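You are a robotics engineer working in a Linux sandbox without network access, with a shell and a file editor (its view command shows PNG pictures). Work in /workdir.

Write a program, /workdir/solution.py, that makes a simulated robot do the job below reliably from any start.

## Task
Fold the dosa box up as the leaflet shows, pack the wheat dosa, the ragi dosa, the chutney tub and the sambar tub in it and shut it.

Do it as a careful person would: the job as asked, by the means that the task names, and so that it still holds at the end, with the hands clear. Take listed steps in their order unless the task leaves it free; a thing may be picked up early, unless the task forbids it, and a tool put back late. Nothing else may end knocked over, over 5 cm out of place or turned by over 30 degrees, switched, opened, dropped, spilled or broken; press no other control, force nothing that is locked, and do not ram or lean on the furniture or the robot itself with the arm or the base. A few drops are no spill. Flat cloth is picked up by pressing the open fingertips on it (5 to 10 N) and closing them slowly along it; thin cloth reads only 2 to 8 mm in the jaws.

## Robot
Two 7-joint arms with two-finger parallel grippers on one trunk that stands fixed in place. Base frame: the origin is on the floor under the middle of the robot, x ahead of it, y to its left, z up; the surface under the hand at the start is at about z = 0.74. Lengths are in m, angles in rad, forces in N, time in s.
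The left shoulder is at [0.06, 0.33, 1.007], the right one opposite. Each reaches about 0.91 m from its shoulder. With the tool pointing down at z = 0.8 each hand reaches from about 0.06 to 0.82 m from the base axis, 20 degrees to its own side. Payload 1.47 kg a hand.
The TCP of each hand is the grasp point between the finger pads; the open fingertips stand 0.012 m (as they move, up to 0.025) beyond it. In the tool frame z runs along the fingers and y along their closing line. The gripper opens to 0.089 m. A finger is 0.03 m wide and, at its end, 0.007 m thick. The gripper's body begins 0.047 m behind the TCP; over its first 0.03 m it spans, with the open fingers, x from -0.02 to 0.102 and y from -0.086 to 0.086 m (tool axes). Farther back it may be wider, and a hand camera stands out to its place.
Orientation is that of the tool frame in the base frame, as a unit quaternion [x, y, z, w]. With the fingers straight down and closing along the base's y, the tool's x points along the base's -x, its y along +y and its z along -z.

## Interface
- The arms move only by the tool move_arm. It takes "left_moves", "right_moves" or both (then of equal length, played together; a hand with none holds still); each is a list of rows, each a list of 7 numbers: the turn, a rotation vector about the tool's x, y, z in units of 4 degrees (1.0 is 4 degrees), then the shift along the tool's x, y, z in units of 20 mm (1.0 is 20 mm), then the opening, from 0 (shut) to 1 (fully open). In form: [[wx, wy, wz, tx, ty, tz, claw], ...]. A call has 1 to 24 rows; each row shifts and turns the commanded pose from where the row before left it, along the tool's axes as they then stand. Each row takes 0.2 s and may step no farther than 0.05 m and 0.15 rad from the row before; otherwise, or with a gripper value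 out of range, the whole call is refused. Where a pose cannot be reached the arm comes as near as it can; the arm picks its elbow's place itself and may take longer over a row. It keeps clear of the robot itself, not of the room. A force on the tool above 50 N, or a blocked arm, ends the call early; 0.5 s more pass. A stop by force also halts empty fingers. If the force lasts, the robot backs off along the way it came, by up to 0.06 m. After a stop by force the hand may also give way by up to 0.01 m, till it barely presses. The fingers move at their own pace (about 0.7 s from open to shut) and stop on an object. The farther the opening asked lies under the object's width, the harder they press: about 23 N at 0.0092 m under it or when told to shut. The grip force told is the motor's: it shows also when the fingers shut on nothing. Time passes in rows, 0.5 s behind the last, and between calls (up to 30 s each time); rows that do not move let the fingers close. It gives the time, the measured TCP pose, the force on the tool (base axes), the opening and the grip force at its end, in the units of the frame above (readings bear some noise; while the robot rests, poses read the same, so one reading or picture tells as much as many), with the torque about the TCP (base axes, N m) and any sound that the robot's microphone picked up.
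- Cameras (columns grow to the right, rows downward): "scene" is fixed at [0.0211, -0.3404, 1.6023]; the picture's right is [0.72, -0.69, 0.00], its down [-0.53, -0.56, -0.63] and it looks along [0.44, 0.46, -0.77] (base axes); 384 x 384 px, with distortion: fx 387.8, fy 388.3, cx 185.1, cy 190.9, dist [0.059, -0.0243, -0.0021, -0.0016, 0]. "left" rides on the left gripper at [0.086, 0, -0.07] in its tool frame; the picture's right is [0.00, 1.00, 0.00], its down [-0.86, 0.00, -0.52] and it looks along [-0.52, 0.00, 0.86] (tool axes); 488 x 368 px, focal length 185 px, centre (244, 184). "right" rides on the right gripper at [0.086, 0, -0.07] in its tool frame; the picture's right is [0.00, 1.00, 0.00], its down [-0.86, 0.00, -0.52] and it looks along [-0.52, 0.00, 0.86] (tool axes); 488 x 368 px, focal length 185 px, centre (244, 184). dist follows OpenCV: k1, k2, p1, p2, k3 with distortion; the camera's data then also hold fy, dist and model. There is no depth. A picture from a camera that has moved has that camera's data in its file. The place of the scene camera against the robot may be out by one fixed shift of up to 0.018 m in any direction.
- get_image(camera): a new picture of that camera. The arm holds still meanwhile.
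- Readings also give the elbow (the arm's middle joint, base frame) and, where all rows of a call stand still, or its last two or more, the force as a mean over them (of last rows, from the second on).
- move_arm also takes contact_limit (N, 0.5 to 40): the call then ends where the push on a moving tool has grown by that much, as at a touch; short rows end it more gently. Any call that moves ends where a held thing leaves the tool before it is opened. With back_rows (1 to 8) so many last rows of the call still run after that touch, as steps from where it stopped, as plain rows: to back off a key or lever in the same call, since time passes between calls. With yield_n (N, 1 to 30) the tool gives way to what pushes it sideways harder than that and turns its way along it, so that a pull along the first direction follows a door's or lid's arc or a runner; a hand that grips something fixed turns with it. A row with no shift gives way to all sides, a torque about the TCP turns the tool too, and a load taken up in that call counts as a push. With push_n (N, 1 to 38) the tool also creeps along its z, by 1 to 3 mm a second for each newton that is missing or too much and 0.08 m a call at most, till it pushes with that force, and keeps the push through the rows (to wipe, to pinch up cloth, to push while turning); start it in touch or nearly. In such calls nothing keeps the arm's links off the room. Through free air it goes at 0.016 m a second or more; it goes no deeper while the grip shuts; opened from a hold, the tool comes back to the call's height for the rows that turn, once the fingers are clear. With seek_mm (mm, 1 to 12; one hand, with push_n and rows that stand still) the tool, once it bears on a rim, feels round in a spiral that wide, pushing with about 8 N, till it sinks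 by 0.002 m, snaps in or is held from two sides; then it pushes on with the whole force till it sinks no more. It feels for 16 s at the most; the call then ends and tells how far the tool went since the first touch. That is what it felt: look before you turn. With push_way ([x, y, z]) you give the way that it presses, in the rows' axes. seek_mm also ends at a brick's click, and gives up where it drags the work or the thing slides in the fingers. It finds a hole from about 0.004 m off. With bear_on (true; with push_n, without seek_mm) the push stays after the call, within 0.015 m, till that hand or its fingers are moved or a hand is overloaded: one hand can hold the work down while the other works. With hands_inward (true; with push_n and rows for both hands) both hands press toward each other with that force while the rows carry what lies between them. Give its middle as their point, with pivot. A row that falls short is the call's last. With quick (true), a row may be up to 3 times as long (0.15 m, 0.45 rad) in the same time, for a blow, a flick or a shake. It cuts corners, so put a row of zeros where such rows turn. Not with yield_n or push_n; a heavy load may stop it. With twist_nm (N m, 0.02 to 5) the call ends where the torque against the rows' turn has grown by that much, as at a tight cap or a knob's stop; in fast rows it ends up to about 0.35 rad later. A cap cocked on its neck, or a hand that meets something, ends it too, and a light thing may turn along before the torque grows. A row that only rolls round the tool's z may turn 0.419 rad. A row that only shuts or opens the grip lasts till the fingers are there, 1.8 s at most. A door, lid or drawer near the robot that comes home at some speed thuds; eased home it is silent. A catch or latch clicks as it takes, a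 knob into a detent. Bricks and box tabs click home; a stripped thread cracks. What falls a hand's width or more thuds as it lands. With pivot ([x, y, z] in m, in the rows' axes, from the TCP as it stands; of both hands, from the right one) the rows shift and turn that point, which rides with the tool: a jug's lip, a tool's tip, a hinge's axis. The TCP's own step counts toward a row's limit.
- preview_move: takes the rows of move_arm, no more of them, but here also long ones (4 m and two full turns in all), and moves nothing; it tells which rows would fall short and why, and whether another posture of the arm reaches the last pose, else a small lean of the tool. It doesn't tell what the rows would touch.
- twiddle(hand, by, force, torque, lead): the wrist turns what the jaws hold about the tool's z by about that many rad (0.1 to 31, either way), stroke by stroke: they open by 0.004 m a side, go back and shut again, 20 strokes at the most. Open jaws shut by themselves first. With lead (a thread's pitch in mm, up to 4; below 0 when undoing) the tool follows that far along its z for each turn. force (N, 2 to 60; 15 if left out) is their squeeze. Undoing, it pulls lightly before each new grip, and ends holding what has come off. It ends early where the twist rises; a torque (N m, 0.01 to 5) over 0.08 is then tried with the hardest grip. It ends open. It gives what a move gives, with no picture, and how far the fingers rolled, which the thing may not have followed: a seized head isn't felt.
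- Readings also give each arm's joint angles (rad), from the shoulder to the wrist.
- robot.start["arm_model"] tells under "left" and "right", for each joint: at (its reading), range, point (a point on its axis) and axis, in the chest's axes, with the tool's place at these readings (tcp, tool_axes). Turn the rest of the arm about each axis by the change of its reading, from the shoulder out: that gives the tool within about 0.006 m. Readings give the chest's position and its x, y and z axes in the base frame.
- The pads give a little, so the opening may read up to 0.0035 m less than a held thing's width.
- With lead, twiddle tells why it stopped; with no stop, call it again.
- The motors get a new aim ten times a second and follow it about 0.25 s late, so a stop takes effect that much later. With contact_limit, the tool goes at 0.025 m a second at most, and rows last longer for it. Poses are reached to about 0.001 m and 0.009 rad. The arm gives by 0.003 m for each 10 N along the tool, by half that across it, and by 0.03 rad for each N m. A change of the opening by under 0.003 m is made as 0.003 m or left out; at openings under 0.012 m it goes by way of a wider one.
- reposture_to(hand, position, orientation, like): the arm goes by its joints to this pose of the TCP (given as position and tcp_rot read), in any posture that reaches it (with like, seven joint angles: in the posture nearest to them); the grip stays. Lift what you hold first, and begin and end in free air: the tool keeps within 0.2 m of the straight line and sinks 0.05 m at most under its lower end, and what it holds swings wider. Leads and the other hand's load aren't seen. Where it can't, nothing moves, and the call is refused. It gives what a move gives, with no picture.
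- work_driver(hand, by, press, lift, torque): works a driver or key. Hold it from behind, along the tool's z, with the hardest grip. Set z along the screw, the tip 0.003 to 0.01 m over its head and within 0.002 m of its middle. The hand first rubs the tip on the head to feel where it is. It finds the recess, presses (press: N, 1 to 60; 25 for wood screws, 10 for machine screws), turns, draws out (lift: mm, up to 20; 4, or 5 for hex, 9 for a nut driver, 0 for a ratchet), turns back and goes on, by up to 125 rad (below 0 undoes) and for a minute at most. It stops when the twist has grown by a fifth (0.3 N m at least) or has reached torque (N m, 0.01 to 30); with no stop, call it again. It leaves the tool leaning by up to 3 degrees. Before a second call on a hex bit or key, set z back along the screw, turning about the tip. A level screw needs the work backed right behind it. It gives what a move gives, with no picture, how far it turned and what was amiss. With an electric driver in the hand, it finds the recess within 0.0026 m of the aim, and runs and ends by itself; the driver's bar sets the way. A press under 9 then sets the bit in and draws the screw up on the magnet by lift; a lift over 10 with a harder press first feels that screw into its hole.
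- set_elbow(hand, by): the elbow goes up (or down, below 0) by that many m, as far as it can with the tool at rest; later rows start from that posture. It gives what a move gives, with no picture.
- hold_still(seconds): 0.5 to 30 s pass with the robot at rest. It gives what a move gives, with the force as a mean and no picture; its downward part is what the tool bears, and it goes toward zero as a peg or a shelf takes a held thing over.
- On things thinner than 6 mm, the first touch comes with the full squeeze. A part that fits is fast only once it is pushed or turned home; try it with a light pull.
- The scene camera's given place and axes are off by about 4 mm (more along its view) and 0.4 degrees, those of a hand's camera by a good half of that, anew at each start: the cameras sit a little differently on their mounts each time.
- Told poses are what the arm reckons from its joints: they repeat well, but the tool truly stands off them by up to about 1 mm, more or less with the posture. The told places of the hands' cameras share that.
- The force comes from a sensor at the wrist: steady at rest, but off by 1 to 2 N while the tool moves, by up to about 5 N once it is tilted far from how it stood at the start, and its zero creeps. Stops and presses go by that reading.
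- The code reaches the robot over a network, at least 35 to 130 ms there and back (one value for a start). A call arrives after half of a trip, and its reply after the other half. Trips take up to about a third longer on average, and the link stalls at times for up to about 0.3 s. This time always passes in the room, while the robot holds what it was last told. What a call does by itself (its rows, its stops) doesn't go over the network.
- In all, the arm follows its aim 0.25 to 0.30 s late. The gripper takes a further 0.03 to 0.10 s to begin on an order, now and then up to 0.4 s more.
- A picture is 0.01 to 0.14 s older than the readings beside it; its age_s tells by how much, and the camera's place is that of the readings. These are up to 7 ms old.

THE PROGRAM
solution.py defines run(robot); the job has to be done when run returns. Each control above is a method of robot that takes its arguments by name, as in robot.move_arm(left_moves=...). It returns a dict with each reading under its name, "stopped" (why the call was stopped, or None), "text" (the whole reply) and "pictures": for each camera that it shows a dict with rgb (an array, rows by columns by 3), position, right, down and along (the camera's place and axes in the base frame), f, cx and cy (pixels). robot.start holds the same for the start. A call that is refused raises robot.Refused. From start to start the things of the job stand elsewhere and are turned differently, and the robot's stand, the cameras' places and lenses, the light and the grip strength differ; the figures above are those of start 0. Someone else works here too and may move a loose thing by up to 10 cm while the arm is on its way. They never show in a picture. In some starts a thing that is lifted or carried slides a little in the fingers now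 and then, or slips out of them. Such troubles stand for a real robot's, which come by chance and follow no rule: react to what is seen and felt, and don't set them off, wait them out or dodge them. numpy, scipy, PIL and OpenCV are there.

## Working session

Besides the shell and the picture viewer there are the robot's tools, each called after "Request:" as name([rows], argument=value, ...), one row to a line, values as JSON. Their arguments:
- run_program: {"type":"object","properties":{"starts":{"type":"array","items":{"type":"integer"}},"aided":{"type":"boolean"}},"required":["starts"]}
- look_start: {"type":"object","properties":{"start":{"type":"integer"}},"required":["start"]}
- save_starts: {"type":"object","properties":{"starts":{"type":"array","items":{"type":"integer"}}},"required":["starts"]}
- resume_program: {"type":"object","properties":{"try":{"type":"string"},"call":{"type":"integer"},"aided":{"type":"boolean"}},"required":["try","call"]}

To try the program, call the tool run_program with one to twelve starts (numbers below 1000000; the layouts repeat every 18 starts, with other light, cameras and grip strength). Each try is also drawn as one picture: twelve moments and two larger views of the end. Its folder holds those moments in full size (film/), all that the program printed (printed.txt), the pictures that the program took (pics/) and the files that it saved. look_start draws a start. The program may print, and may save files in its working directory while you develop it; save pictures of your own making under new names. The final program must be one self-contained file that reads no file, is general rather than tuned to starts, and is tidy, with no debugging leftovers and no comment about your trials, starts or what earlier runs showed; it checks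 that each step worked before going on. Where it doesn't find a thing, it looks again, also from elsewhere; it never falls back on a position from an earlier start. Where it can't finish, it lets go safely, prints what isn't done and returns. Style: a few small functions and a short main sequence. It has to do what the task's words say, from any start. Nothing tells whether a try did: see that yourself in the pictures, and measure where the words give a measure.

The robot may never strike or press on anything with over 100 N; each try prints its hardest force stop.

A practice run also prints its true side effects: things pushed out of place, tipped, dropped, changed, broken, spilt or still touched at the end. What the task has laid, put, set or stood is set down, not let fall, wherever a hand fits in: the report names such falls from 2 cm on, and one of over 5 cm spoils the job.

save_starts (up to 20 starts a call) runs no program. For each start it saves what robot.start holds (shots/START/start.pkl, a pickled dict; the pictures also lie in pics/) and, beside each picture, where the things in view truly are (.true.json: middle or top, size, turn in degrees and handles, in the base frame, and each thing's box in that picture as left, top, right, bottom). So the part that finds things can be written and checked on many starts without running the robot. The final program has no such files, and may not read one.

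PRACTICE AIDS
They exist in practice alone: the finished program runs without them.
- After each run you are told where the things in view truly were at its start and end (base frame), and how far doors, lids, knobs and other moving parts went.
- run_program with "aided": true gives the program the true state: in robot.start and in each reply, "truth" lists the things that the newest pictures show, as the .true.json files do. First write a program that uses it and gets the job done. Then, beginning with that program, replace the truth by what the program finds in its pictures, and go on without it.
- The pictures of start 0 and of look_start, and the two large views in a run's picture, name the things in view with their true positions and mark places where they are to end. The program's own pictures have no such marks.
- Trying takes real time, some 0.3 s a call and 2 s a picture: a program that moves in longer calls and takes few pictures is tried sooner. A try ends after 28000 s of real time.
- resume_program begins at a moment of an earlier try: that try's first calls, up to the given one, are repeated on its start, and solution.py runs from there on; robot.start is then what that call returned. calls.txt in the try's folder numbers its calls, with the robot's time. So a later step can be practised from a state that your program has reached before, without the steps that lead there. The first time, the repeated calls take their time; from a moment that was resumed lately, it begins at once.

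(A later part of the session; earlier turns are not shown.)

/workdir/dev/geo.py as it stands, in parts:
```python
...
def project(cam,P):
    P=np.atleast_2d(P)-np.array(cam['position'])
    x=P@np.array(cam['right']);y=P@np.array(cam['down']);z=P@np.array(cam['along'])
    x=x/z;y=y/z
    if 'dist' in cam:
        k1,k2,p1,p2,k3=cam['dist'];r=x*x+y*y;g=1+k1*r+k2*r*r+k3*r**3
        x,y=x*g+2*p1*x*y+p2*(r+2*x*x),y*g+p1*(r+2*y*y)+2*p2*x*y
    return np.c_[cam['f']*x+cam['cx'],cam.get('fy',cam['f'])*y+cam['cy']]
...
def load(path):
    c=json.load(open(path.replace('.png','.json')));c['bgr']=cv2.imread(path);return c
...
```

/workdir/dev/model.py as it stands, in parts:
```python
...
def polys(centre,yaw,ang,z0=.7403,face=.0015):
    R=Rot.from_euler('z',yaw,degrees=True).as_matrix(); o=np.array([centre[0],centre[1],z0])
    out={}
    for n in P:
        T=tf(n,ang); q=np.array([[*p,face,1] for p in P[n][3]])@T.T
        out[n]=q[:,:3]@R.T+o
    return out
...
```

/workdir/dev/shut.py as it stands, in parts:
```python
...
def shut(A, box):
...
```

View /tmp/m.png

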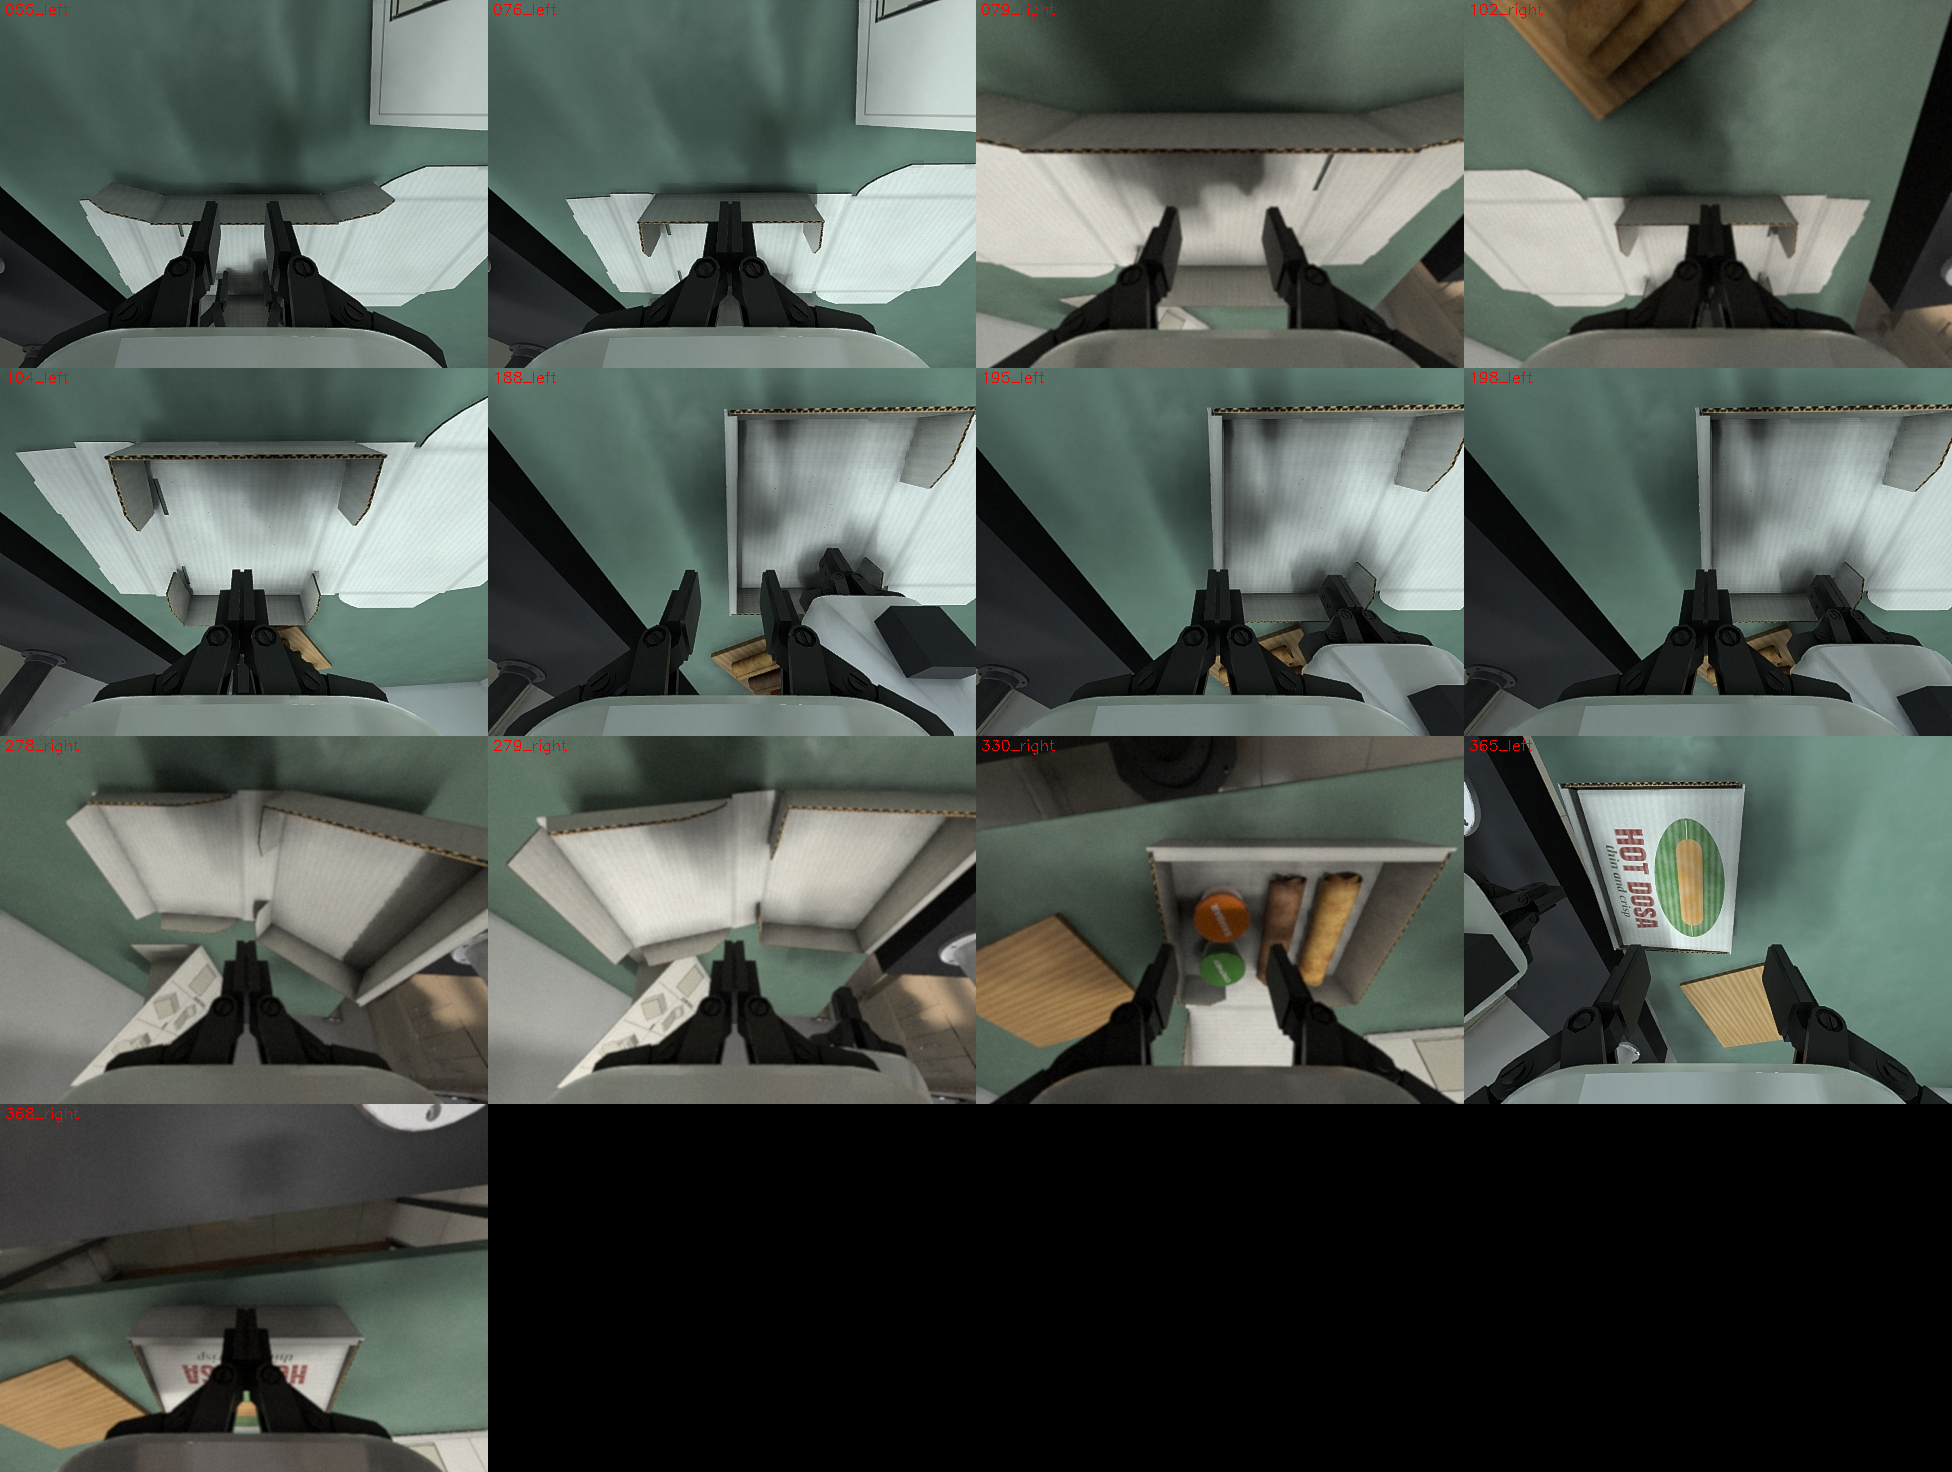

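```bash
cd /workdir; for r in 025; do awk '/^def run/,0' runs/${r}_start0/solution.py; cut -c1-150 runs/${r}_start0/printed.txt; done; for r in 026 027; do cut -c1-150 runs/${r}_start0/printed.txt; done; head -30 runs/028_start0/printed.txt | cut -c1-200 | grep -v "^left_\|^right_"; tail -3 runs/045_start0/calls.txt | cut -c1-200
```

```text
def run(robot):
    A = Arms(robot)
    box = true_box(A, 'right')
    s, h = 'left', 'right'
    F = Fork(box, (-0.0865, 0.0), 180, True, 0.05)
    L = 0.1015
    A.go(s, F.pose(L + 0.009, 0.005, 1, 0, 3.6)); A.sync(s)
    walk(A, s, F, L, 7, 1, debug=s)
    A.go(s, *[F.arc(0.090, a) for a in (65, 78, 90)], step=0.01)
    A.call('hold_still', seconds=3); frep(A, s, box, 'up'); A.truth(h)
    A.go(s, F.arc(0.09, 70), F.pose(0.085, 0.08), step=0.02)
    box = true_box(A, 'left')
    J = Jaws(box, (-0.0865, 0.03), 180, 90)
    P = lambda r, z, w=0, t=0: J.pose(r / 1000, z / 1000, w / 1000, t, True)
    print(travel(A, 0.87, **{s: P(92, 58)})); A.truth(h)
    for pts in (((68, 63), (41, 80), (8, 87)), ((-12, 82),), ((-24, 69),), ((-30, 56),)):
        A.go(s, *[P(*q) for q in pts], (), step=0.008); jrep(A, s, J, 'over'); A.truth(s)
   truth ([0.496, 0.185, 0.741], -105.0, 0) lbe=82 lfe=83 ls=88 rbe=85 rfe=82 rs=87
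#5 edge l [-202.3   -0.8    0.2] [-6.  -0.5  3.5] w 49.9 other [-5.2 -7.2 30.5] 
   truth ([0.497, 0.185, 0.741], -105.0, 0) lbe=82 lfe=83 ls=88 rbe=85 rfe=82 rs=87
#7 rolled l [-200.8   -1.     5.5] [-5.2  0.3  1.7] w 49.9 other [-4.  -5.7 29.6] 
   truth ([0.498, 0.186, 0.741], -105.0, 0) fw=4 iw=2 lbe=82 lfe=83 ls=88 rbe=85 rfe=82 rs=87 wt=2
#9 passed l [-200.6    2.1    5.1] [-6.3  0.6  3.6] w 50.5 other [-3.8 -5.1 30.6] 
   truth ([0.499, 0.186, 0.741], -105.0, 0) fw=4 iw=2 lbe=82 lfe=82 ls=88 rbe=85 rfe=82 rs=87 wt=2
#11 ridden l [-168.3    0.3   66.4] [-1.6  0.3 -0.7] w 49.9 other [-3.2 -4.5 30.2] 
   truth ([0.499, 0.186, 0.741], -105.0, 0) fw=38 iw=8 lbe=82 lfe=83 ls=87 rbe=85 rfe=82 rs=87 wt=9
#14 up l [-100.2   -0.1   90.8] [-1.6  0.5  0.9] w 49.9 other [-2.8 -4.1 29.9] 
   truth ([0.5, 0.186, 0.741], -105.0, 0) fw=84 iw=6 lbe=82 lfe=89 ls=85 rbe=85 rfe=89 rs=84 wt=7
   truth ([0.5, 0.186, 0.741], -105.0, 0) fw=45 iw=1 lbe=82 lfe=83 ls=85 rbe=85 rfe=82 rs=84 wt=1
None
   truth ([0.5, 0.186, 0.741], -105.0, 0) fw=45 iw=1 lbe=82 lfe=83 ls=85 rbe=85 rfe=82 rs=84 wt=1
#21 over out [ 8.5 86.8] in [ 8.5 86.8] F r,z 1.8 -0.3 grip 18.0 other [-2.4 -3.4 29.5]
   truth ([0.5, 0.186, 0.741], -105.0, 0) fw=90 iw=4 lbe=82 lfe=90 ls=83 rbe=85 rfe=90 rs=83 wt=4
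#23 over out [-10.7  81.3] in [-10.7  81.3] F r,z 4.8 1.2 grip 18.7 other [-2.2 -3.2 29.5]
   truth ([0.5, 0.186, 0.741], -105.0, 0) fw=92 iw=13 lbe=82 lfe=108 ls=83 rbe=85 rfe=106 rs=82 wt=17
#25 over out [-24.1  70.1] in [-24.1  70.1] F r,z 3.3 4.6 grip 18.0 other [-2.1 -2.8 28.9]
   truth ([0.5, 0.186, 0.741], -105.0, 0) fw=92 iw=13 lbe=82 lfe=108 ls=83 rbe=85 rfe=106 rs=82 wt=41
#27 over out [-30.2  58.5] in [-30.2  58.5] F r,z 3.9 6.5 grip 17.7 other [-2.1 -3.  29.2]
   truth ([0.5, 0.186, 0.741], -105.0, 0) fw=92 iw=13 lbe=82 lfe=108 ls=83 rbe=85 rfe=107 rs=83 wt=63
   truth ([0.5, 0.186, 0.741], -105.0, 0) fw=45 iw=1 lbe=82 lfe=83 ls=85 rbe=85 rfe=82 rs=84 wt=1
#2 over out [ 8.6 92.6] in [ 8.6 92.6] F r,z 1.3 0.4 grip 18.1 other [-2.4 -3.2 29.6]
   truth ([0.5, 0.186, 0.741], -105.0, 0) fw=90 iw=4 lbe=82 lfe=90 ls=83 rbe=85 rfe=90 rs=83 wt=4
#4 over out [-22.2  86.1] in [-22.2  86.1] F r,z 3.9 2.1 grip 18.2 other [-2.4 -3.  29.4]
   truth ([0.5, 0.186, 0.741], -105.0, 0) fw=92 iw=13 lbe=82 lfe=106 ls=83 rbe=85 rfe=104 rs=82 wt=23
#6 over out [-27.   75.1] in [-27.   75.1] F r,z 0.6 5.7 grip 17.8 other [-2.3 -3.  29.4]
   truth ([0.5, 0.186, 0.741], -105.0, 0) fw=92 iw=13 lbe=82 lfe=103 ls=83 rbe=85 rfe=102 rs=82 wt=39
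#8 over out [-29.2  65.4] in [-29.2  65.4] F r,z -0.7 5.7 grip 18.1 other [-2.3 -2.9 29.2]
   truth ([0.5, 0.186, 0.741], -105.0, 0) fw=91 iw=13 lbe=82 lfe=98 ls=83 rbe=85 rfe=98 rs=82 wt=54
#10 over out [-30.4  56.4] in [-30.4  56.4] F r,z -1.3 6.6 grip 17.9 other [-2.2 -2.9 29.4]
   truth ([0.5, 0.186, 0.741], -105.0, 0) fw=90 iw=17 lbe=82 lfe=97 ls=85 rbe=85 rfe=97 rs=85 wt=67
#12 open out [12.3 54.6] in [-29.5  55.1] F r,z -0.9 4.7 grip 0.7 other [-2.1 -2.7 29.2]
   truth ([0.5, 0.186, 0.741], -105.0, 0) fw=89 iw=12 lbe=82 lfe=95 ls=87 rbe=85 rfe=95 rs=87 wt=74
#14 down out [ 8.7 46.7] in [-30.  47.] F r,z 0.1 5.1 grip 0.3 other [-2.  -2.7 29.3]
   truth ([0.5, 0.187, 0.741], -105.0, 0) fw=90 iw=14 lbe=82 lfe=95 ls=89 rbe=85 rfe=95 rs=89 wt=86
#16 down out [ 3.2 39.4] in [-29.3  39.9] F r,z -0.6 7.2 grip 0.4 other [-1.9 -2.8 29.2]
   truth ([0.5, 0.187, 0.741], -105.0, 0) fw=90 iw=16 lbe=82 lfe=91 ls=90 rbe=85 rfe=92 rs=90 wt=98
#18 down out [ 1.5 33.3] in [-26.1  33.6] F r,z 1.1 10.0 grip 2.0 other [-2.1 -3.1 29.5]
   truth ([0.5, 0.187, 0.741], -105.0, 0) fw=90 iw=30 lbe=82 lfe=90 ls=90 rbe=85 rfe=91 rs=90 wt=98
#20 down out [ 1.  28.9] in [-19.8  29. ] F r,z 2.5 12.5 grip 5.4 other [-1.6 -2.4 29.1]
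   truth ([0.5, 0.187, 0.741], -105.0, 0) fw=90 iw=50 lbe=82 lfe=90 ls=90 rbe=85 rfe=90 rs=90 wt=98
#22 down out [ 0.9 27.2] in [-17.4  27.3] F r,z 4.8 18.1 grip 13.4 other [-1.5 -2.2 28.9]
   truth ([0.5, 0.187, 0.741], -105.0, 0) fw=90 iw=58 lbe=82 lfe=90 ls=90 rbe=85 rfe=90 rs=90 wt=98
#24 squeeze out [ 0.9 27.2] in [-17.4  27.3] F r,z 5.3 22.8 grip 23.0 other [-1.3 -2.  28.7]
   truth ([0.5, 0.187, 0.741], -105.0, 0) fw=90 iw=58 lbe=82 lfe=90 ls=90 rbe=85 rfe=90 rs=90 wt=98
   truth ([0.5, 0.187, 0.741], -105.0, 0) fw=52 iw=31 lbe=82 lfe=85 ls=88 rbe=85 rfe=85 rs=87 wt=57
   truth ([0.5, 0.187, 0.741], -105.0, 0) fw=90 iw=30 lbe=82 lfe=90 ls=90 rbe=85 rfe=91 rs=90 wt=98
#2 down out [ 2.6 23.9] in [-27.8  24.1] F r,z -1.3 5.4 grip 1.7 other [-1.7 -2.5 29.3]
   truth ([0.5, 0.187, 0.741], -105.0, 0) fw=90 iw=42 lbe=82 lfe=90 ls=90 rbe=85 rfe=90 rs=90 wt=98
#4 down out [ 1.7 15.1] in [-27.1  15.3] F r,z -4.2 1.8 grip 2.6 other [-1.9 -2.6 29.2]
   truth ([0.5, 0.187, 0.741], -105.0, 0) fw=90 iw=52 lbe=82 lfe=90 ls=90 rbe=85 rfe=90 rs=90 wt=98
#6 down out [2.1 8.2] in [-26.4   8.4] F r,z -2.2 3.6 grip 1.4 other [-1.9 -2.6 29.2]
   truth ([0.5, 0.187, 0.741], -105.0, 0) fw=90 iw=57 lbe=82 lfe=90 ls=90 rbe=85 rfe=90 rs=90 wt=98
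#8 down out [1.6 7.8] in [-24.8   8. ] F r,z -4.5 0.3 grip 2.6 other [-2.  -2.6 29.3]
   truth ([0.5, 0.187, 0.741], -105.0, 0) fw=90 iw=60 lbe=82 lfe=90 ls=90 rbe=85 rfe=90 rs=90 wt=98
#10 down out [1.7 8. ] in [-23.4   8.1] F r,z -6.6 0.2 grip 5.7 other [-1.9 -2.6 29.5]
   truth ([0.5, 0.187, 0.741], -105.0, 0) fw=89 iw=62 lbe=82 lfe=90 ls=90 rbe=85 rfe=90 rs=90 wt=97
#12 squeeze out [1.5 8.1] in [-18.6   8.4] F r,z -3.8 0.3 grip 17.5 other [-2.  -2.2 29.1]
   truth ([0.5, 0.187, 0.741], -105.0, 0) fw=89 iw=84 lbe=82 lfe=90 ls=90 rbe=85 rfe=90 rs=90 wt=82
#14 squeeze out [1.9 8.9] in [-7.7  8.9] F r,z -1.5 -2.1 grip 22.1 other [-2.6 -2.7 29.8]
   truth ([0.5, 0.187, 0.741], -105.0, 0) fw=90 iw=109 lbe=82 lfe=90 ls=90 rbe=85 rfe=90 rs=90 wt=72
#16 squeeze out [2.1 8.9] in [-7.2  8.9] F r,z -6.5 -7.6 grip 21.7 other [-2.7 -2.9 29.7]
   truth ([0.499, 0.187, 0.741], -105.0, 0) fw=90 iw=108 lbe=82 lfe=90 ls=90 rbe=85 rfe=90 rs=90 wt=72
#18 squeeze out [ 3.  10.9] in [-6.6 10.9] F r,z -8.4 -10.8 grip 21.5 other [-3.7 -2.9 30.3]
   truth ([0.498, 0.187, 0.742], -105.0, 1) fw=90 iw=109 lbe=82 lfe=90 ls=90 rbe=85 rfe=90 rs=90 wt=72
   truth ([0.498, 0.187, 0.741], -105.0, 0) fw=90 iw=101 lbe=82 lfe=90 ls=90 rbe=85 rfe=90 rs=90 wt=78
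   truth ([0.498, 0.187, 0.741], -105.0, 0) fw=90 iw=101 lbe=82 ls=90 rbe=85 rs=90 wt=78
   #3 heard: click, click
time: 233.4
left joints allow a turn about the tool's z of: [4.538, -1.396]
chest position: [-0.0011, -0.0002, 1.0068]
chest axes: [[1.0, 0.0, 0.0011], [0.0, 1.0, 0.0002], [-0.0011, -0.0002, 1.0]]
heard: click, click
   truth ([0.498, 0.187, 0.741], -105.0, 0) fw=91 iw=88 lbe=82 lfe=91 ls=90 rbe=85 rs=90 wt=91
   truth ([0.497, 0.186, 0.741], -104.0, 0) fw=89 iw=88 lbe=82 ls=90 rbe=85 rs=90 wt=91
   truth ([0.497, 0.184, 0.741], -104.0, 0) fw=89 iw=88 lbe=82 ls=90 rbe=85 rs=90 wt=91
#12 pinch l p [0.5207 0.2825 0.7831] err [ 0.4  0.7 -0.6] [-0.3  0.5  0. ] F [-0.4 -0.2  0.4] w 0.0028 19.5
310 490.0 s get_image
311 500.6 s hold_still
312 500.7 s get_image
```

```bash
cd /workdir; cut -c1-190 runs/039_start0/printed.txt; cut -c1-190 runs/045_start0/printed.txt; python - <<'E'
import pickle,numpy as np
st=pickle.load(open('shots/0/start.pkl','rb'))
for s in ('left','right'):
    for k,v in st['arm_model'][s].items(): print(s,k,v)
E
```

```text
   truth ([0.497, 0.186, 0.741], -104.0, 0) fw=89 iw=88 lbe=82 ls=90 rbe=85 rs=90 wt=91
   reach lr t=243
#6 pinch r p [0.4755 0.0871 0.7754] err [ 0.3  0.3 -0. ] [0.1 0.1 0.3] F [-0.2 -2.2  0.3] w 0.0031 19.6
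#7 moved r p [0.3421 0.0843 0.7754] err [-0.1  0.5 -0. ] [0.  0.2 0.3] F [-0.8 -2.1  0.4] w 0.0028 20.0
#8 tip r p [0.4563 0.0724 0.8278] err [0.4 0.6 1.2] [ 0.3  0.6 -0.2] F [2.2 1.1 2.1] w 0.0028 19.7
[0.384, 1.018, 0.394, 1.033, 0.176, 1.672, 0.766] [0.3071, -0.2082, 1.1202]
   truth ([0.433, 0.177, 0.829], -96.0, 86) bw=85 fw=89 iw=88 lbe=89 ls=89 rbe=89 rs=90 wt=91
#11 down r p [0.3772 0.0805 0.8174] err [-0.6  0.5 -0.8] [0.1 0.1 0.1] F [-0.2 -0.6 -0.9] w 0.0028 19.5
   truth ([0.367, 0.184, 0.791], -96.0, 34) bw=34 fw=89 iw=88 lbe=84 ls=89 rbe=85 rs=90 wt=91
   reach l t=261
   bear left [-4.2 -3.1 33.6] [-1.1  1.2 -2.9]
   bear left [-2.  -0.2 32.6] [-1.2  1.1 -2.9]
   bear left [ 0.7  1.3 31.6] [-1.3  1.  -2.9]
   bear left [ 0.1  3.  32.4] [-1.2  0.9 -2.9]
   truth ([0.365, 0.184, 0.788], -96.0, 32) bw=32 fw=89 iw=88 lbe=84 rfe=90 rs=90 wt=91
   reach r t=275
#28 edge r [ 230.1 -153.1   -0.1] [-1.2 -7.1  2.6] w 49.9 other [ 0.3  3.2 31.8] 
#29 rolled r [ 229.7 -152.7    2.5] [ 0.  -7.1  1.4] w 49.6 other [-0.   3.  31.9] 
#30 passed r [ 228.  -153.3    2.7] [-0.3 -8.2  2.4] w 49.9 other [-0.2  3.4 31.9] 
#31 ridden r [ 228.6 -143.8   22. ] [-0.2 -7.6 -1.2] w 49.6 other [-0.2  2.9 32.1] 
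   truth ([0.365, 0.184, 0.788], -96.0, 32) bw=32 lbe=84 ls=89 rbe=85 rlw=86 rs=90 wt=91
   reach r t=304
   bear right [ 1.5  2.9 30. ] [-2.2 -1.6 -3.2]
   bear right [-3.4 -0.4 33.6] [-2.  -1.5 -3.3]
   unbear left [ 7.2  4.  11.2] [-2.   1.5 47.7]
   reach l t=317
#47 edge l [227.1 153.5   0.3] [-1.3  6.4  1.1] w 50.5 other [-4.  -1.6 34.4] 
#48 rolled l [226.8 153.    2.6] [-0.4  7.8 -1.3] w 49.9 other [-4.  -1.6 34.7] 
#49 passed l [228.5 152.9   3. ] [-1.4  7.8 -0.1] w 49.9 other [-4.1 -1.7 34.5] 
#50 ridden l [228.  141.1  24.7] [-0.9  6.4 -0.5] w 50.5 other [-4.2 -1.5 34.3] 
   truth ([0.365, 0.184, 0.788], -96.0, 32) bw=32 fw=89 lbe=84 llw=89 ls=89 rbe=85 rlw=86 rs=90 wt=91
   reach l t=344
#60 edge l [356.2  20.3   2.4] [ 7.7 -0.3 -0.2] w 49.9 other [-3.9 -1.6 34.7] 
#61 rolled l [355.3  20.6   4.8] [ 9.1 -0.3 -1.6] w 49.9 other [-4.1 -1.4 34.6] 
#62 passed l [355.4  18.9   5. ] [ 8.6  0.3 -0.7] w 49.9 other [-3.9 -1.2 34.3] 
#63 ridden l [341.8  19.6  26.1] [ 4.2 -0.6 -0.7] w 49.9 other [-4.2 -1.8 34.3] 
   truth ([0.365, 0.183, 0.788], -96.0, 32) bw=32 fw=89 lbe=84 llw=89 ls=89 lf=60 rbe=85 rlw=86 rs=90 wt=91
   reach l t=364
   unbear right [ 1.6  2.9 11.2] [0.5 0.  0.2]
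   truth ([0.363, 0.182, 0.787], -96.0, 32) bw=32 fw=89 iw=88 lbe=84 ls=89 rbe=85 rlw=86 rs=90 wt=91
   truth ([0.363, 0.182, 0.787], -96.0, 32) bw=32 fw=89 iw=88 lbe=84 llw=89 ls=89 rbe=85 rlw=86 rs=90 wt=91
   reach rl t=381
wheat dosa ask 30.3 lifted 0.0319 4.1 [ 0.  -0.1 -0.8]
set [-0.3 -0.4  2.6]
   reach r t=397
ragi dosa ask 30.3 lifted 0.0319 3.9 [ 0.   0.1 -1. ]
   #94 stopped in row 16 (right hand): the held thing left the tool; the commanded pose is now the measured one
set [ 0.7 -1.7  9.4]
   #97 stopped in row 2 (right hand): the held thing left the tool; the commanded pose is now the measured one
   reach r t=424
chutney tub ask 44.2 lifted 0.0487 9.3 [ 0.   0.2 -0.6]
set [ 0.1 -0.1 -0.6]
   reach r t=444
sambar tub ask 47.3 lifted 0.0499 16.8 [ 0.1 -0.1 -0.5]
set [ 0.  -0.1 -0.6]
   truth ([0.374, 0.288, 0.741], -108.0, 0) bw=33 fw=89 iw=88 lbe=84 ls=89 rbe=88 rlw=86 rs=92 wt=91
   truth ([0.347, 0.184, 0.741], -97.0, 0) bw=23 fw=89 iw=88 lbe=82 ls=89 l=-2 rbe=85 rlw=86 rs=90 wt=91
   reach l t=457
#7 up l [ 81.6  -2.2 189.7] [ 0.3 -0.4 -0.2] w 0.0 other [-0.1  0.2 -0.3] 
   truth ([0.347, 0.184, 0.741], -97.0, 0) bw=89 fw=89 iw=88 llw=89 ls=89 l=7 lf=60 rlw=86 rs=90 wt=91
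#9 over l [ 72.1  -1.9 129.8] [ 1.3 -1.2  1.1] w 88.3 other [-0.6  0.2 -0.3] 
   truth ([0.347, 0.184, 0.741], -97.0, 0) bw=90 fw=89 iw=88 lbe=90 llw=89 l=32 lf=60 rbe=90 rlw=86 wt=91
#12 near l [57.1 -1.3 59.8] [ 0.7 -0.1  1.2] w 88.7 other [-0.   0.1 -0.4] 
   truth ([0.342, 0.184, 0.741], -97.0, 0) bw=90 fw=89 lbe=90 llw=89 ls=89 l=68 lf=60 rbe=90 rlw=88 rs=90 wt=91
#14 backstop l [54.2 -1.3 57.6] [ 1.2 -1.1  1.2] w 74.1 other [ 0.1  0.2 -0.1] 
   truth ([0.342, 0.184, 0.741], -97.0, 0) bw=90 fw=89 lbe=90 llw=89 ls=89 l=71 lf=60 rbe=90 rlw=88 rs=90 wt=91
#16 half r [-100.4    0.1   55.9] [-2.   0.7 -0.3] w 0.0 other [ 1.1 -0.3  4.1] 
   truth ([0.342, 0.184, 0.741], -97.0, 0) bw=89 fw=89 lbe=90 llw=89 l=71 lf=85 rbe=90 rlw=88 rs=90 wt=91
#18 tucked r [-90.5  -0.2  54. ] [-2.   0.1 -0.4] w 0.0 other [ 1.2 -0.6  4.5] 
   truth ([0.342, 0.184, 0.741], -97.0, 0) bw=88 fw=89 lbe=89 llw=89 l=72 lf=98 rbe=89 rlw=88 rs=90 wt=91
#20 entered l [53.1 -1.5 54. ] [2.5 0.5 3.3] w 75.3 other [-2.6  0.3 -0.2] 
   truth ([0.342, 0.184, 0.741], -97.0, 0) bw=87 fw=89 lbe=89 llw=89 ls=89 l=82 lf=95 rbe=89 rlw=88 rs=90 wt=91
   truth ([0.342, 0.184, 0.741], -97.0, 0) bw=87 fw=89 lbe=89 llw=89 l=82 lf=92 rbe=89 rlw=88 rs=90 wt=91
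#24 home l [50.7 -2.2 45.4] [0.8 0.3 1.7] w 74.1 other [ 0.2  0.  -0.2] 
   truth ([0.341, 0.184, 0.741], -97.0, 0) bw=89 fw=89 iw=88 lbe=90 llw=89 l=93 lf=87 rbe=90 rlw=88 wt=91
#26 pressed l [50.6 -2.1 43.6] [-2.6  1.4 10.2] w 76.3 other [ 0.3  0.3 -0.3] 
   truth ([0.341, 0.184, 0.741], -97.0, 0) bw=88 fw=89 iw=88 lbe=89 llw=89 l=95 lf=85 rbe=89 rlw=88 wt=91
   #29 stopped in row 3 (left hand): the held thing left the tool; the commanded pose is now the measured one
   truth ([0.34, 0.184, 0.741], -97.0, 0) bw=88 fw=89 iw=88 lfe=90 llw=88 ls=90 l=95 lf=85 rs=90 wt=91
   truth ([0.34, 0.184, 0.741], -97.0, 0) bw=88 fw=89 iw=88 lfe=90 llw=88 ls=90 l=95 lf=85 rs=90 wt=91
left at [-0.42953, 0.28292, 0.68906, 1.69, -0.18815, 1.23604, -2.83738]
left range [[-3.05433, 3.05433], [-2.02458, 2.05949], [-3.05433, 3.05433], [-0.05236, 3.15905], [-3.05433, 3.05433], [-1.65806, 3.10669], [-3.05433, 3.05433]]
left point [[0.06, 0.33, 0.0], [0.06, 0.33, 0.0], [0.1344, 0.364, 0.2814], [0.1836, 0.3499, 0.27], [0.5207, 0.26, 0.2296], [0.5207, 0.26, 0.2296], [0.5932, 0.2373, 0.1326]]
left axis [[0.0, 0.0, -1.0], [-0.4164, 0.9092, 0.0], [-0.2538, -0.1162, -0.9603], [0.2337, 0.956, -0.1774], [-0.9018, 0.2813, 0.3281], [0.2976, 0.9547, -0.0008], [-0.0001, 0.0009, 1.0]]
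left slides [False, False, False, False, False, False, False]
left tcp [0.5932, 0.2372, -0.0172]
left tool_axes [[-1.0, -0.002, -0.0001], [-0.002, 1.0, -0.0009], [0.0001, -0.0009, -1.0]]
right at [1.41686, -0.50056, -0.85451, 2.15112, -0.38013, 1.35123, -2.42793]
right range [[-3.05433, 3.05433], [-2.02458, 2.05949], [-3.05433, 3.05433], [-0.05236, 3.15905], [-3.05433, 3.05433], [-1.65806, 3.10669], [-3.05433, 3.05433]]
right point [[0.06, -0.33, 0.0], [0.06, -0.33, 0.0], [0.0385, -0.4689, 0.2571], [0.0822, -0.4451, 0.2736], [0.3655, -0.2376, 0.2694], [0.3655, -0.2376, 0.2694], [0.4229, -0.1878, 0.1724]]
right axis [[0.0, 0.0, 1.0], [-0.9882, 0.1533, 0.0], [-0.0735, -0.4742, 0.8773], [-0.5474, 0.7546, 0.3619], [0.7375, 0.6393, -0.2175], [-0.6551, 0.7556, -0.0002], [0.0004, 0.0001, -1.0]]
right slides [False, False, False, False, False, False, False]
right tcp [0.423, -0.1878, 0.0226]
right tool_axes [[-1.0, -0.0006, -0.0004], [-0.0006, 1.0, 0.0001], [0.0004, 0.0001, -1.0]]
```

```bash
mkdir -p /workdir/src; cd /workdir
cat > src/a_core.py <<'E'
"""Fold the dosa box as its leaflet shows, pack the two dosas and the two tubs, and shut it.

Box axes: u runs from the front wall toward the lid, v to its left, z up from the table.
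Lengths are in metres; angles are in degrees, except those of the joints.
"""
import re
from collections import namedtuple
from itertools import product

import cv2
import numpy as np
from scipy.optimize import least_squares
from scipy.spatial import cKDTree
from scipy.spatial.transform import Rotation as Rot

TABLE, CARD, FULL = 0.7403, 0.003, 0.089
X, Y, Z = np.eye(3)
LEVEL = X + Y

Pose = namedtuple("Pose", "p R w", defaults=(None, None, None))  # TCP, tool axes, opening
STAY = Pose()


class Trouble(Exception):
    """A step did not go as it should."""


# ---------------------------------------------------------------- geometry

def unit(v):
    return v / np.maximum(np.linalg.norm(v, axis=-1, keepdims=True), 1e-12)


def sin(deg):
    return np.sin(np.radians(deg))


def cos(deg):
    return np.cos(np.radians(deg))


def heading(deg):
    return np.array([cos(deg), sin(deg), 0.0])


def rot(axis, deg):
    return Rot.from_rotvec(np.multiply.outer(np.radians(deg), axis)).as_matrix()


def attitude(camera, lean_to=0.0, lean=0.0):
    """Fingers down, the camera's side toward one heading, the wrist leaning toward another."""
    return rot(heading(lean_to + 90), lean) @ rot(Z, camera) @ rot(X, 180)


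def tip(w):
    """How far the fingertips stand beyond the TCP at this opening."""
    return np.sqrt(0.055 ** 2 - (w / 2 - 0.0089) ** 2) - 0.03


def tips_at(point, R, w, x=0.0, y=0.0):
    """The pose that puts a spot (x, y) of the fingertips' plane on a point."""
    return Pose(point - R @ [x, y, tip(w)], R, w)


def gap(a, b):
    """The least room between two sets of balls (x, y, z, radius)."""
    apart = np.linalg.norm(a[..., :, None, :3] - b[..., None, :, :3], axis=-1)
    return (apart - a[..., :, None, 3] - b[..., None, :, 3]).min(axis=(-1, -2))


# ---------------------------------------------------------------- the arms

class Chain:
    """An arm's geometry; all methods take many postures at once."""

    HAND = np.array([(0, 0, 0, 0.035), (0, 0.035, -0.06, 0.04), (0, -0.035, -0.06, 0.04),
                     (0, 0, -0.115, 0.06), (0.08, 0, -0.08, 0.04), (0.045, 0, -0.13, 0.035),
                     (0, 0, -0.2, 0.05)])
    LINKS = ((0, 3, 0.065, 4), (3, 4, 0.055, 6), (4, 6, 0.055, 2))

    def __init__(self, start, side):
        model, chest = start["arm_model"][side], np.array(start["chest axes"])
        points = np.array(model["point"] + [model["tcp"]]) @ chest + start["chest position"]
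        self.shoulder, self.links = points[0], np.diff(points, axis=0)
        self.axes = unit(np.array(model["axis"]) @ chest)
        self.tool = (np.array(model["tool_axes"]) @ chest).T
        self.at, self.range = np.array(model["at"]), np.array(model["range"])
        self.span = np.linalg.norm(np.diff(points[[0, 3, 4]], axis=0), axis=1).sum()

    def forward(self, q):
        """The joints' places with the TCP as the last, the joints' axes and the tool's axes."""
        R = np.tile(np.eye(3), (len(q), 1, 1))
        points, axes = [R[:, 0] * 0 + self.shoulder], []
        for axis, link, angle in zip(self.axes, self.links, np.degrees(q - self.at).T):
            axes.append(R @ axis)
            R = R @ rot(axis, angle)
            points.append(points[-1] + R @ link)
        return np.stack(points, 1), np.stack(axes, 1), R @ self.tool

    def solve(self, p, R):
        """Postures with the elbow on top, and how far each is from the arm's limits."""
        sense, moved = np.sign(self.axes[0, 2]), [0, 1, 3, 4, 5, 6]
        bearing = np.arctan2(*(p - self.shoulder).T[1::-1])
        q = np.tile([0, 0.3, 0, 1.5, 0, 1.2, 0], (len(p), 1))
        q[:, 0], q[:, 6] = sense * bearing, sense * (bearing - np.arctan2(R[:, 1, 0], R[:, 0, 0]))
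        for _ in range(14):
            points, axes, tool = self.forward(q)
            miss = np.c_[p - points[:, 7], 0.15 * np.cross(tool, R, axis=1).sum(2)]
            J = np.concatenate([np.cross(axes, points[:, 7:] - points[:, :7]), 0.3 * axes], 2)[:, moved]
            change = np.linalg.solve(J @ J.transpose(0, 2, 1) + 2e-4 * np.eye(6), J @ miss[..., None])[..., 0]
            q[:, moved] += change / np.maximum(1, np.abs(change).max(1, keepdims=True) / 0.5)
            q[:, 3] = np.minimum(q[:, 3], 2.6)
        q = (q + np.pi) % (2 * np.pi) - np.pi
        angles = np.c_[q - self.range[:, 0], self.range[:, 1] - q, q[:, 5] - 0.2].min(1)
        stretch = self.span - 0.015 - np.linalg.norm(points[:, 4] - self.shoulder, axis=1)
        return q, np.minimum(0.15 * angles - 0.01, stretch) - 10 * np.linalg.norm(miss, axis=1)

    def balls(self, q):
        """Balls (x, y, z, radius) that cover the hand and the arm, the fingers first."""
        points, _, tool = self.forward(q)
        parts = [(points[:, 7] + tool @ ball[:3], ball[3]) for ball in self.HAND]
        parts += [(points[:, a] + t * (points[:, b] - points[:, a]), radius)
                  for a, b, radius, n in self.LINKS for t in np.linspace(0, 1, n)]
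        parts += [(points[:, 0] - down * Z, 0.07) for down in (0.1, 0.2)]
        return np.stack([np.c_[p, np.full(len(q), radius)] for p, radius in parts], 1)


def rows_of(start, way, step):
    """The poses, one for each row, that lead through these waypoints."""
    poses = [start]
    for goal in way:
        now = poses[-1]
        goal = Pose(*(a if b is None else b for a, b in zip(now, goal)))
        turn = Rot.from_matrix(now.R.T @ goal.R).as_rotvec()
        n = max(1, int(np.ceil(max(np.linalg.norm(goal.p - now.p) / step, np.linalg.norm(turn) / 0.14) - 1e-6)))
        poses += [Pose(now.p + t * (goal.p - now.p), now.R @ Rot.from_rotvec(t * turn).as_matrix(),
                       now.w + t * (goal.w - now.w)) for t in np.arange(1, n + 1) / n]
    return poses[1:]


def row(a, b):
    turn = Rot.from_matrix(a.R.T @ b.R).as_rotvec(degrees=True)
    return np.r_[turn / 4, a.R.T @ (b.p - a.p) / 0.02, np.clip(b.w / FULL, 0, 1)].tolist()


class Arm:
    """One arm with its hand. Both arms share one dict of the newest readings."""

    def __init__(self, robot, readings, side):
        self.robot, self.readings, self.side = robot, readings, side
        self.chain = Chain(robot.start, side)
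        self.aim = self.pose()
        self.give = None
        self.mount = np.zeros(6)
        self.other = None

    def read(self, name):
        return np.array(self.readings[f"{self.side}_{name}"], float)

    def pose(self):
        return Pose(self.read("position"), Rot.from_quat(self.read("tcp_rot")).as_matrix(),
                    float(self.read("grip_width")))

    def force(self):
        return self.read("ft_force")

    def balls(self):
        return self.chain.balls(self.read("joint angles")[None])[0]

    def call(self, control, **arguments):
        self.readings.update(getattr(self.robot, control)(**arguments))
        return self.readings

    def wait(self, seconds):
        self.call("hold_still", seconds=seconds)

    def sync(self):
        self.aim = self.pose()._replace(w=self.aim.w)

    def run(self, *way, step=0.04, carrying=False, **options):
        """Move through the waypoints; gives the reason if the move ended early."""
        poses = rows_of(self.aim, way, step)
        while poses:
            part = poses[:24]
            rows = [row(a, b) for a, b in zip([self.aim] + part, part)]
            reply = self.call("move_arm", **{self.side + "_moves": rows}, **options)
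            self.aim = part[-1]
            why = reply["stopped"] or ("a row fell short" if "short" in reply["text"] else None)
            if why:
                self.sync()
                if carrying or "left the tool" not in why:
                    return why
                done = max(int(re.search(r"row (\d+)", why).group(1)) - 1, 0)
                poses = rows_of(self.aim, poses[done:], step * 1.01)
            else:
                poses = poses[24:]
        return None

    def go(self, *way, **options):
        """Move through the waypoints, all of them."""
        why = self.run(*way, **options)
        if why:
            raise Trouble(f"the {self.side} hand was held up: {why}")

    def by(self, *shifts, **options):
        self.go(*[Pose(self.aim.p + shift) for shift in shifts], **options)

    def bear(self, against):
        """Press the card onto the table and keep pressing, braced against a push on it."""
        p, R, _ = self.aim
        slant = (0.42 * unit((self.chain.shoulder - p) * LEVEL) - 0.2 * R[:, 2]) * LEVEL - Z
        self.give = -0.011 * slant
        self.go(*[STAY] * 8, push_n=33 / np.linalg.norm(slant), push_way=list(R.T @ unit(slant)), bear_on=True)
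        for _ in range(3):
            off = (self.force() - against) * LEVEL
            if np.linalg.norm(off) < 2.5 and self.force()[2] > 25:
                break
            self.give -= 0.0004 * off
            self.go(Pose(self.aim.p + 0.0004 * off), STAY, STAY, push_n=33, push_way=list(R.T @ -Z), bear_on=True)

    def unbear(self):
        """Ease off the way the arm has given, so that the card stays where it is."""
        if self.give is not None:
            give, self.give = self.give, None
            self.sync()
            self.by(give / 2, give, give + 0.004 * Z, give + 0.05 * Z, step=0.02)
            self.sync()
E
cat > /tmp/t.py <<'E'
exec(open('/workdir/src/a_core.py').read())
import pickle,time
st=pickle.load(open('/workdir/shots/0/start.pkl','rb'))
print(attitude(0).round(2), attitude(180).round(2), tip(0), tip(.05), tip(.0887))
def tip0(w):
    y = 0.035465 - (0.0887 - w) / 2
    return 0.012 + np.sqrt(0.055 ** 2 - y * y) - 0.042039
print(tip0(0),tip0(.05),tip0(.0887))
for s in ('left','right'):
    C=Chain(st,s); print(C.span)
    P=np.array([[.706,.168,.76],[.29,.24,.76],[.42,-.22,1.08],[.3421,.0843,.7754],[.4563,.0724,.8278],[.75,.2,.76]])
    R=np.array([attitude(-6),attitude(-15),attitude(180),attitude(-6,174,45),attitude(-6,-6,43),attitude(0)])
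    q,sl=C.solve(P,R); print(q.round(2),sl.round(3))
    t=time.time(); C.solve(np.tile(P,(1000,1)),np.tile(R,(1000,1,1))); print(time.time()-t)
    t=time.time(); C.solve(P[:1],R[:1]); print(time.time()-t)
    print(C.balls(q).shape)
E
python /tmp/t.py
```

```text
[[ 1.  0.  0.]
 [ 0. -1. -0.]
 [ 0.  0. -1.]] [[-1.  0.  0.]
 [ 0.  1.  0.]
 [ 0.  0. -1.]] 0.024275132427291228 0.02259077865938096 0.012051129592437822
0.024238589988871094 0.022547184259746396 0.011999479694203972
0.6488251575544128
[[ 0.25  0.93  0.    1.26 -0.    0.96  0.14]
 [ 0.37 -2.45  0.    2.6  -0.    1.79  0.11]
 [ 0.99  0.78  0.    0.6  -0.    1.75 -2.15]
 [ 0.89  0.02  0.    2.6  -1.99  0.58  2.68]
 [ 0.45  0.77  0.    1.38  0.24  1.71  0.29]
 [ 0.19  1.11  0.    0.93 -0.    1.11  0.19]] [ 0.044 -5.539 -0.166 -1.072  0.061  0.007]
0.23198771476745605
0.0032775402069091797
(6, 21, 4)
0.6488415449860738
[[ 0.66  1.24  0.    0.7  -0.    1.17  0.76]
 [ 1.19  0.74  0.    1.59 -0.    0.81  1.45]
 [ 0.3  -0.35  0.    2.06 -0.    1.42 -2.85]
 [ 1.21  0.43  0.    2.2  -1.3   0.79  2.41]
 [ 0.59  1.    0.    0.99  0.46  1.75  0.63]
 [ 0.65  1.27  0.    0.63 -0.    1.19  0.65]] [-0.87   0.081  0.021  0.078  0.013 -1.389]
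0.21600055694580078
0.002886056900024414
(6, 21, 4)
```

```bash
cd /workdir; sed -i 's/q\[:, 3\] = np.minimum(q\[:, 3\], 2.6)/q[:, 3] = np.clip(q[:, 3], 0.5, 3.1)/; s/\*\* 2) - 0.03$/** 2) - 0.03004/' src/a_core.py; python /tmp/t.py
```

```text
[[ 1.  0.  0.]
 [ 0. -1. -0.]
 [ 0.  0. -1.]] [[-1.  0.  0.]
 [ 0.  1.  0.]
 [ 0.  0. -1.]] 0.024235132427291226 0.022550778659380957 0.01201112959243782
0.024238589988871094 0.022547184259746396 0.011999479694203972
0.6488251575544128
[[ 0.25  0.93  0.    1.26 -0.    0.96  0.14]
 [ 0.37 -0.23  0.    3.03 -0.    0.34  0.11]
 [ 0.99  1.    0.    0.5  -0.    1.99 -2.15]
 [ 0.9   0.06  0.    2.74 -2.01  0.59  2.7 ]
 [ 0.45  0.77  0.    1.38  0.24  1.71  0.29]
 [ 0.19  1.11  0.    0.93 -0.    1.11  0.19]] [ 0.044  0.009 -1.67   0.043  0.061  0.007]
0.23564434051513672
0.002936124801635742
(6, 21, 4)
0.6488415449860738
[[ 0.66  2.5   0.    0.5   0.   -2.33  0.76]
 [ 1.19  0.74  0.    1.59 -0.    0.81  1.45]
 [ 0.3  -0.35  0.    2.06 -0.    1.42 -2.85]
 [ 1.21  0.43  0.    2.2  -1.3   0.79  2.41]
 [ 0.59  1.    0.    0.99  0.46  1.75  0.63]
 [ 0.65  2.02  0.    0.9  -0.   -1.96  0.65]] [-6.966  0.081  0.021  0.078  0.013 -5.685]
0.2231602668762207
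0.0030248165130615234
(6, 21, 4)
```

```bash
cd /workdir; cat > /tmp/g.py <<'E'
import sys; sys.path.insert(0,'dev')
from geo import *
from model import polys
import json
rows=[]
for k in range(1,18):
  for c in ('left','right'):
    f=f'shots/{k}/pics/000_{c}.png'; cam=load(f); im=cv2.GaussianBlur(cam['bgr'].astype(float),(0,0),1)+4
    B,G,R=np.log(im).transpose(2,0,1)
    T={t['name']:t for cc in ('scene','left','right') for t in json.load(open(f'shots/{k}/pics/000_{cc}.true.json'))['things']}
    b=T['dosa box']; m=np.zeros(G.shape,np.uint8)
    for q in polys(b['centre'],b['yaw']+90,{}).values(): cv2.fillPoly(m,[project(cam,q).round().astype(np.int32)],1)
    m[205:]=0
    inn=cv2.erode(m,np.ones((7,7)))>0
    g=G-R; h=G-B
    tab=(g>.13)&(h>-.15)&(h<.35)&(m==0); tab[205:]=0
    pc=lambda a:np.percentile(a,[2,50,98]).round(2)
    if inn.sum()>100: print(k,c[0],'card g',pc(g[inn]),'h',pc(h[inn]),'G',np.exp(pc(G[inn])).round(),'| table g',pc(g[tab]),'h',pc(h[tab]),np.exp(pc(G[tab])).round())
    if k in (1,6,10,14,15,9): rows.append(np.clip((g+.1)*500,0,255).astype(np.uint8))
cv2.imwrite('/tmp/m.png',np.vstack([np.hstack(rows[i:i+4]) for i in range(0,12,4)]))
E
python /tmp/g.py
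```

```text
1 l card g [-0.02 -0.01  0.  ] h [0.01 0.04 0.06] G [174. 252. 260.] | table g [0.14 0.16 0.18] h [0.11 0.12 0.14] [ 99. 153. 161.]
1 r card g [-0.02 -0.01 -0.01] h [0.04 0.05 0.06] G [162. 224. 245.] | table g [0.14 0.16 0.18] h [0.12 0.13 0.15] [ 69. 114. 145.]
2 l card g [-0.04 -0.03 -0.01] h [0.04 0.05 0.06] G [162. 213. 235.] | table g [0.13 0.14 0.15] h [0.12 0.13 0.15] [ 76. 137. 153.]
2 r card g [-0.06 -0.05 -0.02] h [0.03 0.05 0.06] G [171. 217. 245.] | table g [0.13 0.13 0.15] h [0.14 0.15 0.34] [ 75.  84. 191.]
3 l card g [-0.01 -0.    0.02] h [0.04 0.05 0.06] G [154. 196. 219.] | table g [0.15 0.18 0.2 ] h [0.1  0.12 0.14] [ 78. 130. 145.]
3 r card g [0.01 0.02 0.02] h [0.01 0.01 0.02] G [164. 200. 228.] | table g [0.16 0.2  0.22] h [0.06 0.09 0.11] [ 69. 107. 141.]
4 l card g [0.01 0.02 0.03] h [0.01 0.02 0.03] G [145. 198. 235.] | table g [0.16 0.2  0.22] h [0.07 0.1  0.12] [ 83. 137. 151.]
4 r card g [0.02 0.02 0.03] h [0.02 0.03 0.04] G [143. 191. 224.] | table g [0.15 0.19 0.23] h [0.07 0.1  0.12] [ 69. 125. 143.]
5 l card g [-0.05 -0.04 -0.02] h [0.05 0.07 0.09] G [172. 209. 233.] | table g [0.13 0.15 0.18] h [0.12 0.14 0.16] [ 69. 141. 150.]
5 r card g [-0.08 -0.06 -0.04] h [0.05 0.07 0.09] G [176. 209. 233.] | table g [0.13 0.14 0.16] h [0.12 0.14 0.18] [ 62.  86. 140.]
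6 l card g [-0.04 -0.    0.02] h [0.   0.03 0.08] G [169. 206. 260.] | table g [0.13 0.16 0.2 ] h [0.08 0.13 0.18] [ 92. 133. 179.]
6 r card g [-0.01  0.03  0.05] h [-0.02  0.    0.05] G [145. 166. 224.] | table g [0.16 0.21 0.25] h [0.03 0.06 0.13] [ 49.  90. 126.]
7 l card g [0.02 0.03 0.04] h [0.03 0.04 0.05] G [171. 219. 237.] | table g [0.17 0.2  0.22] h [0.09 0.12 0.13] [105. 130. 162.]
7 r card g [-0.03 -0.02 -0.01] h [0.03 0.04 0.06] G [171. 219. 237.] | table g [0.13 0.15 0.18] h [0.1  0.12 0.15] [ 70. 111. 147.]
8 l card g [0.01 0.02 0.03] h [-0.01 -0.01  0.  ] G [148. 198. 221.] | table g [0.16 0.2  0.23] h [0.04 0.06 0.07] [ 88. 129. 140.]
8 r card g [0.02 0.03 0.04] h [-0.03 -0.02 -0.01] G [129. 171. 191.] | table g [0.17 0.21 0.24] h [0.01 0.04 0.06] [ 63. 103. 116.]
9 l card g [-0.1  -0.1  -0.09] h [0.1  0.11 0.12] G [154. 209. 233.] | table g [0.13 0.13 0.13] h [0.34 0.35 0.35] [171. 178. 179.]Traceback (most recent call last):
  File "/tmp/g.py", line 18, in <module>
    if inn.sum()>100: print(k,c[0],'card g',pc(g[inn]),'h',pc(h[inn]),'G',np.exp(pc(G[inn])).round(),'| table g',pc(g[tab]),'h',pc(h[tab]),np.exp(pc(G[tab])).round())
                                                                                                                 ~~^^^^^^^^
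  File "/tmp/g.py", line 17, in <lambda>
    pc=lambda a:np.percentile(a,[2,50,98]).round(2)
                ~~~~~~~~~~~~~^^^^^^^^^^^^^
    return _quantile_unchecked(
        a, q, axis, out, overwrite_input, method, keepdims, weights)
    return _ureduce(a,
                    func=_quantile_ureduce_func,
    ...<5 lines>...
                    overwrite_input=overwrite_input,
                    method=method)
    r = func(a, **kwargs)
    result = _quantile(arr,
                       quantiles=q,
    ...<2 lines>...
                       out=out,
                       weights=wgt)
    slices_having_nans = np.isnan(arr[-1, ...])
                                  ~~~^^^^^^^^^
IndexError: index -1 is out of bounds for axis 0 with size 0
```

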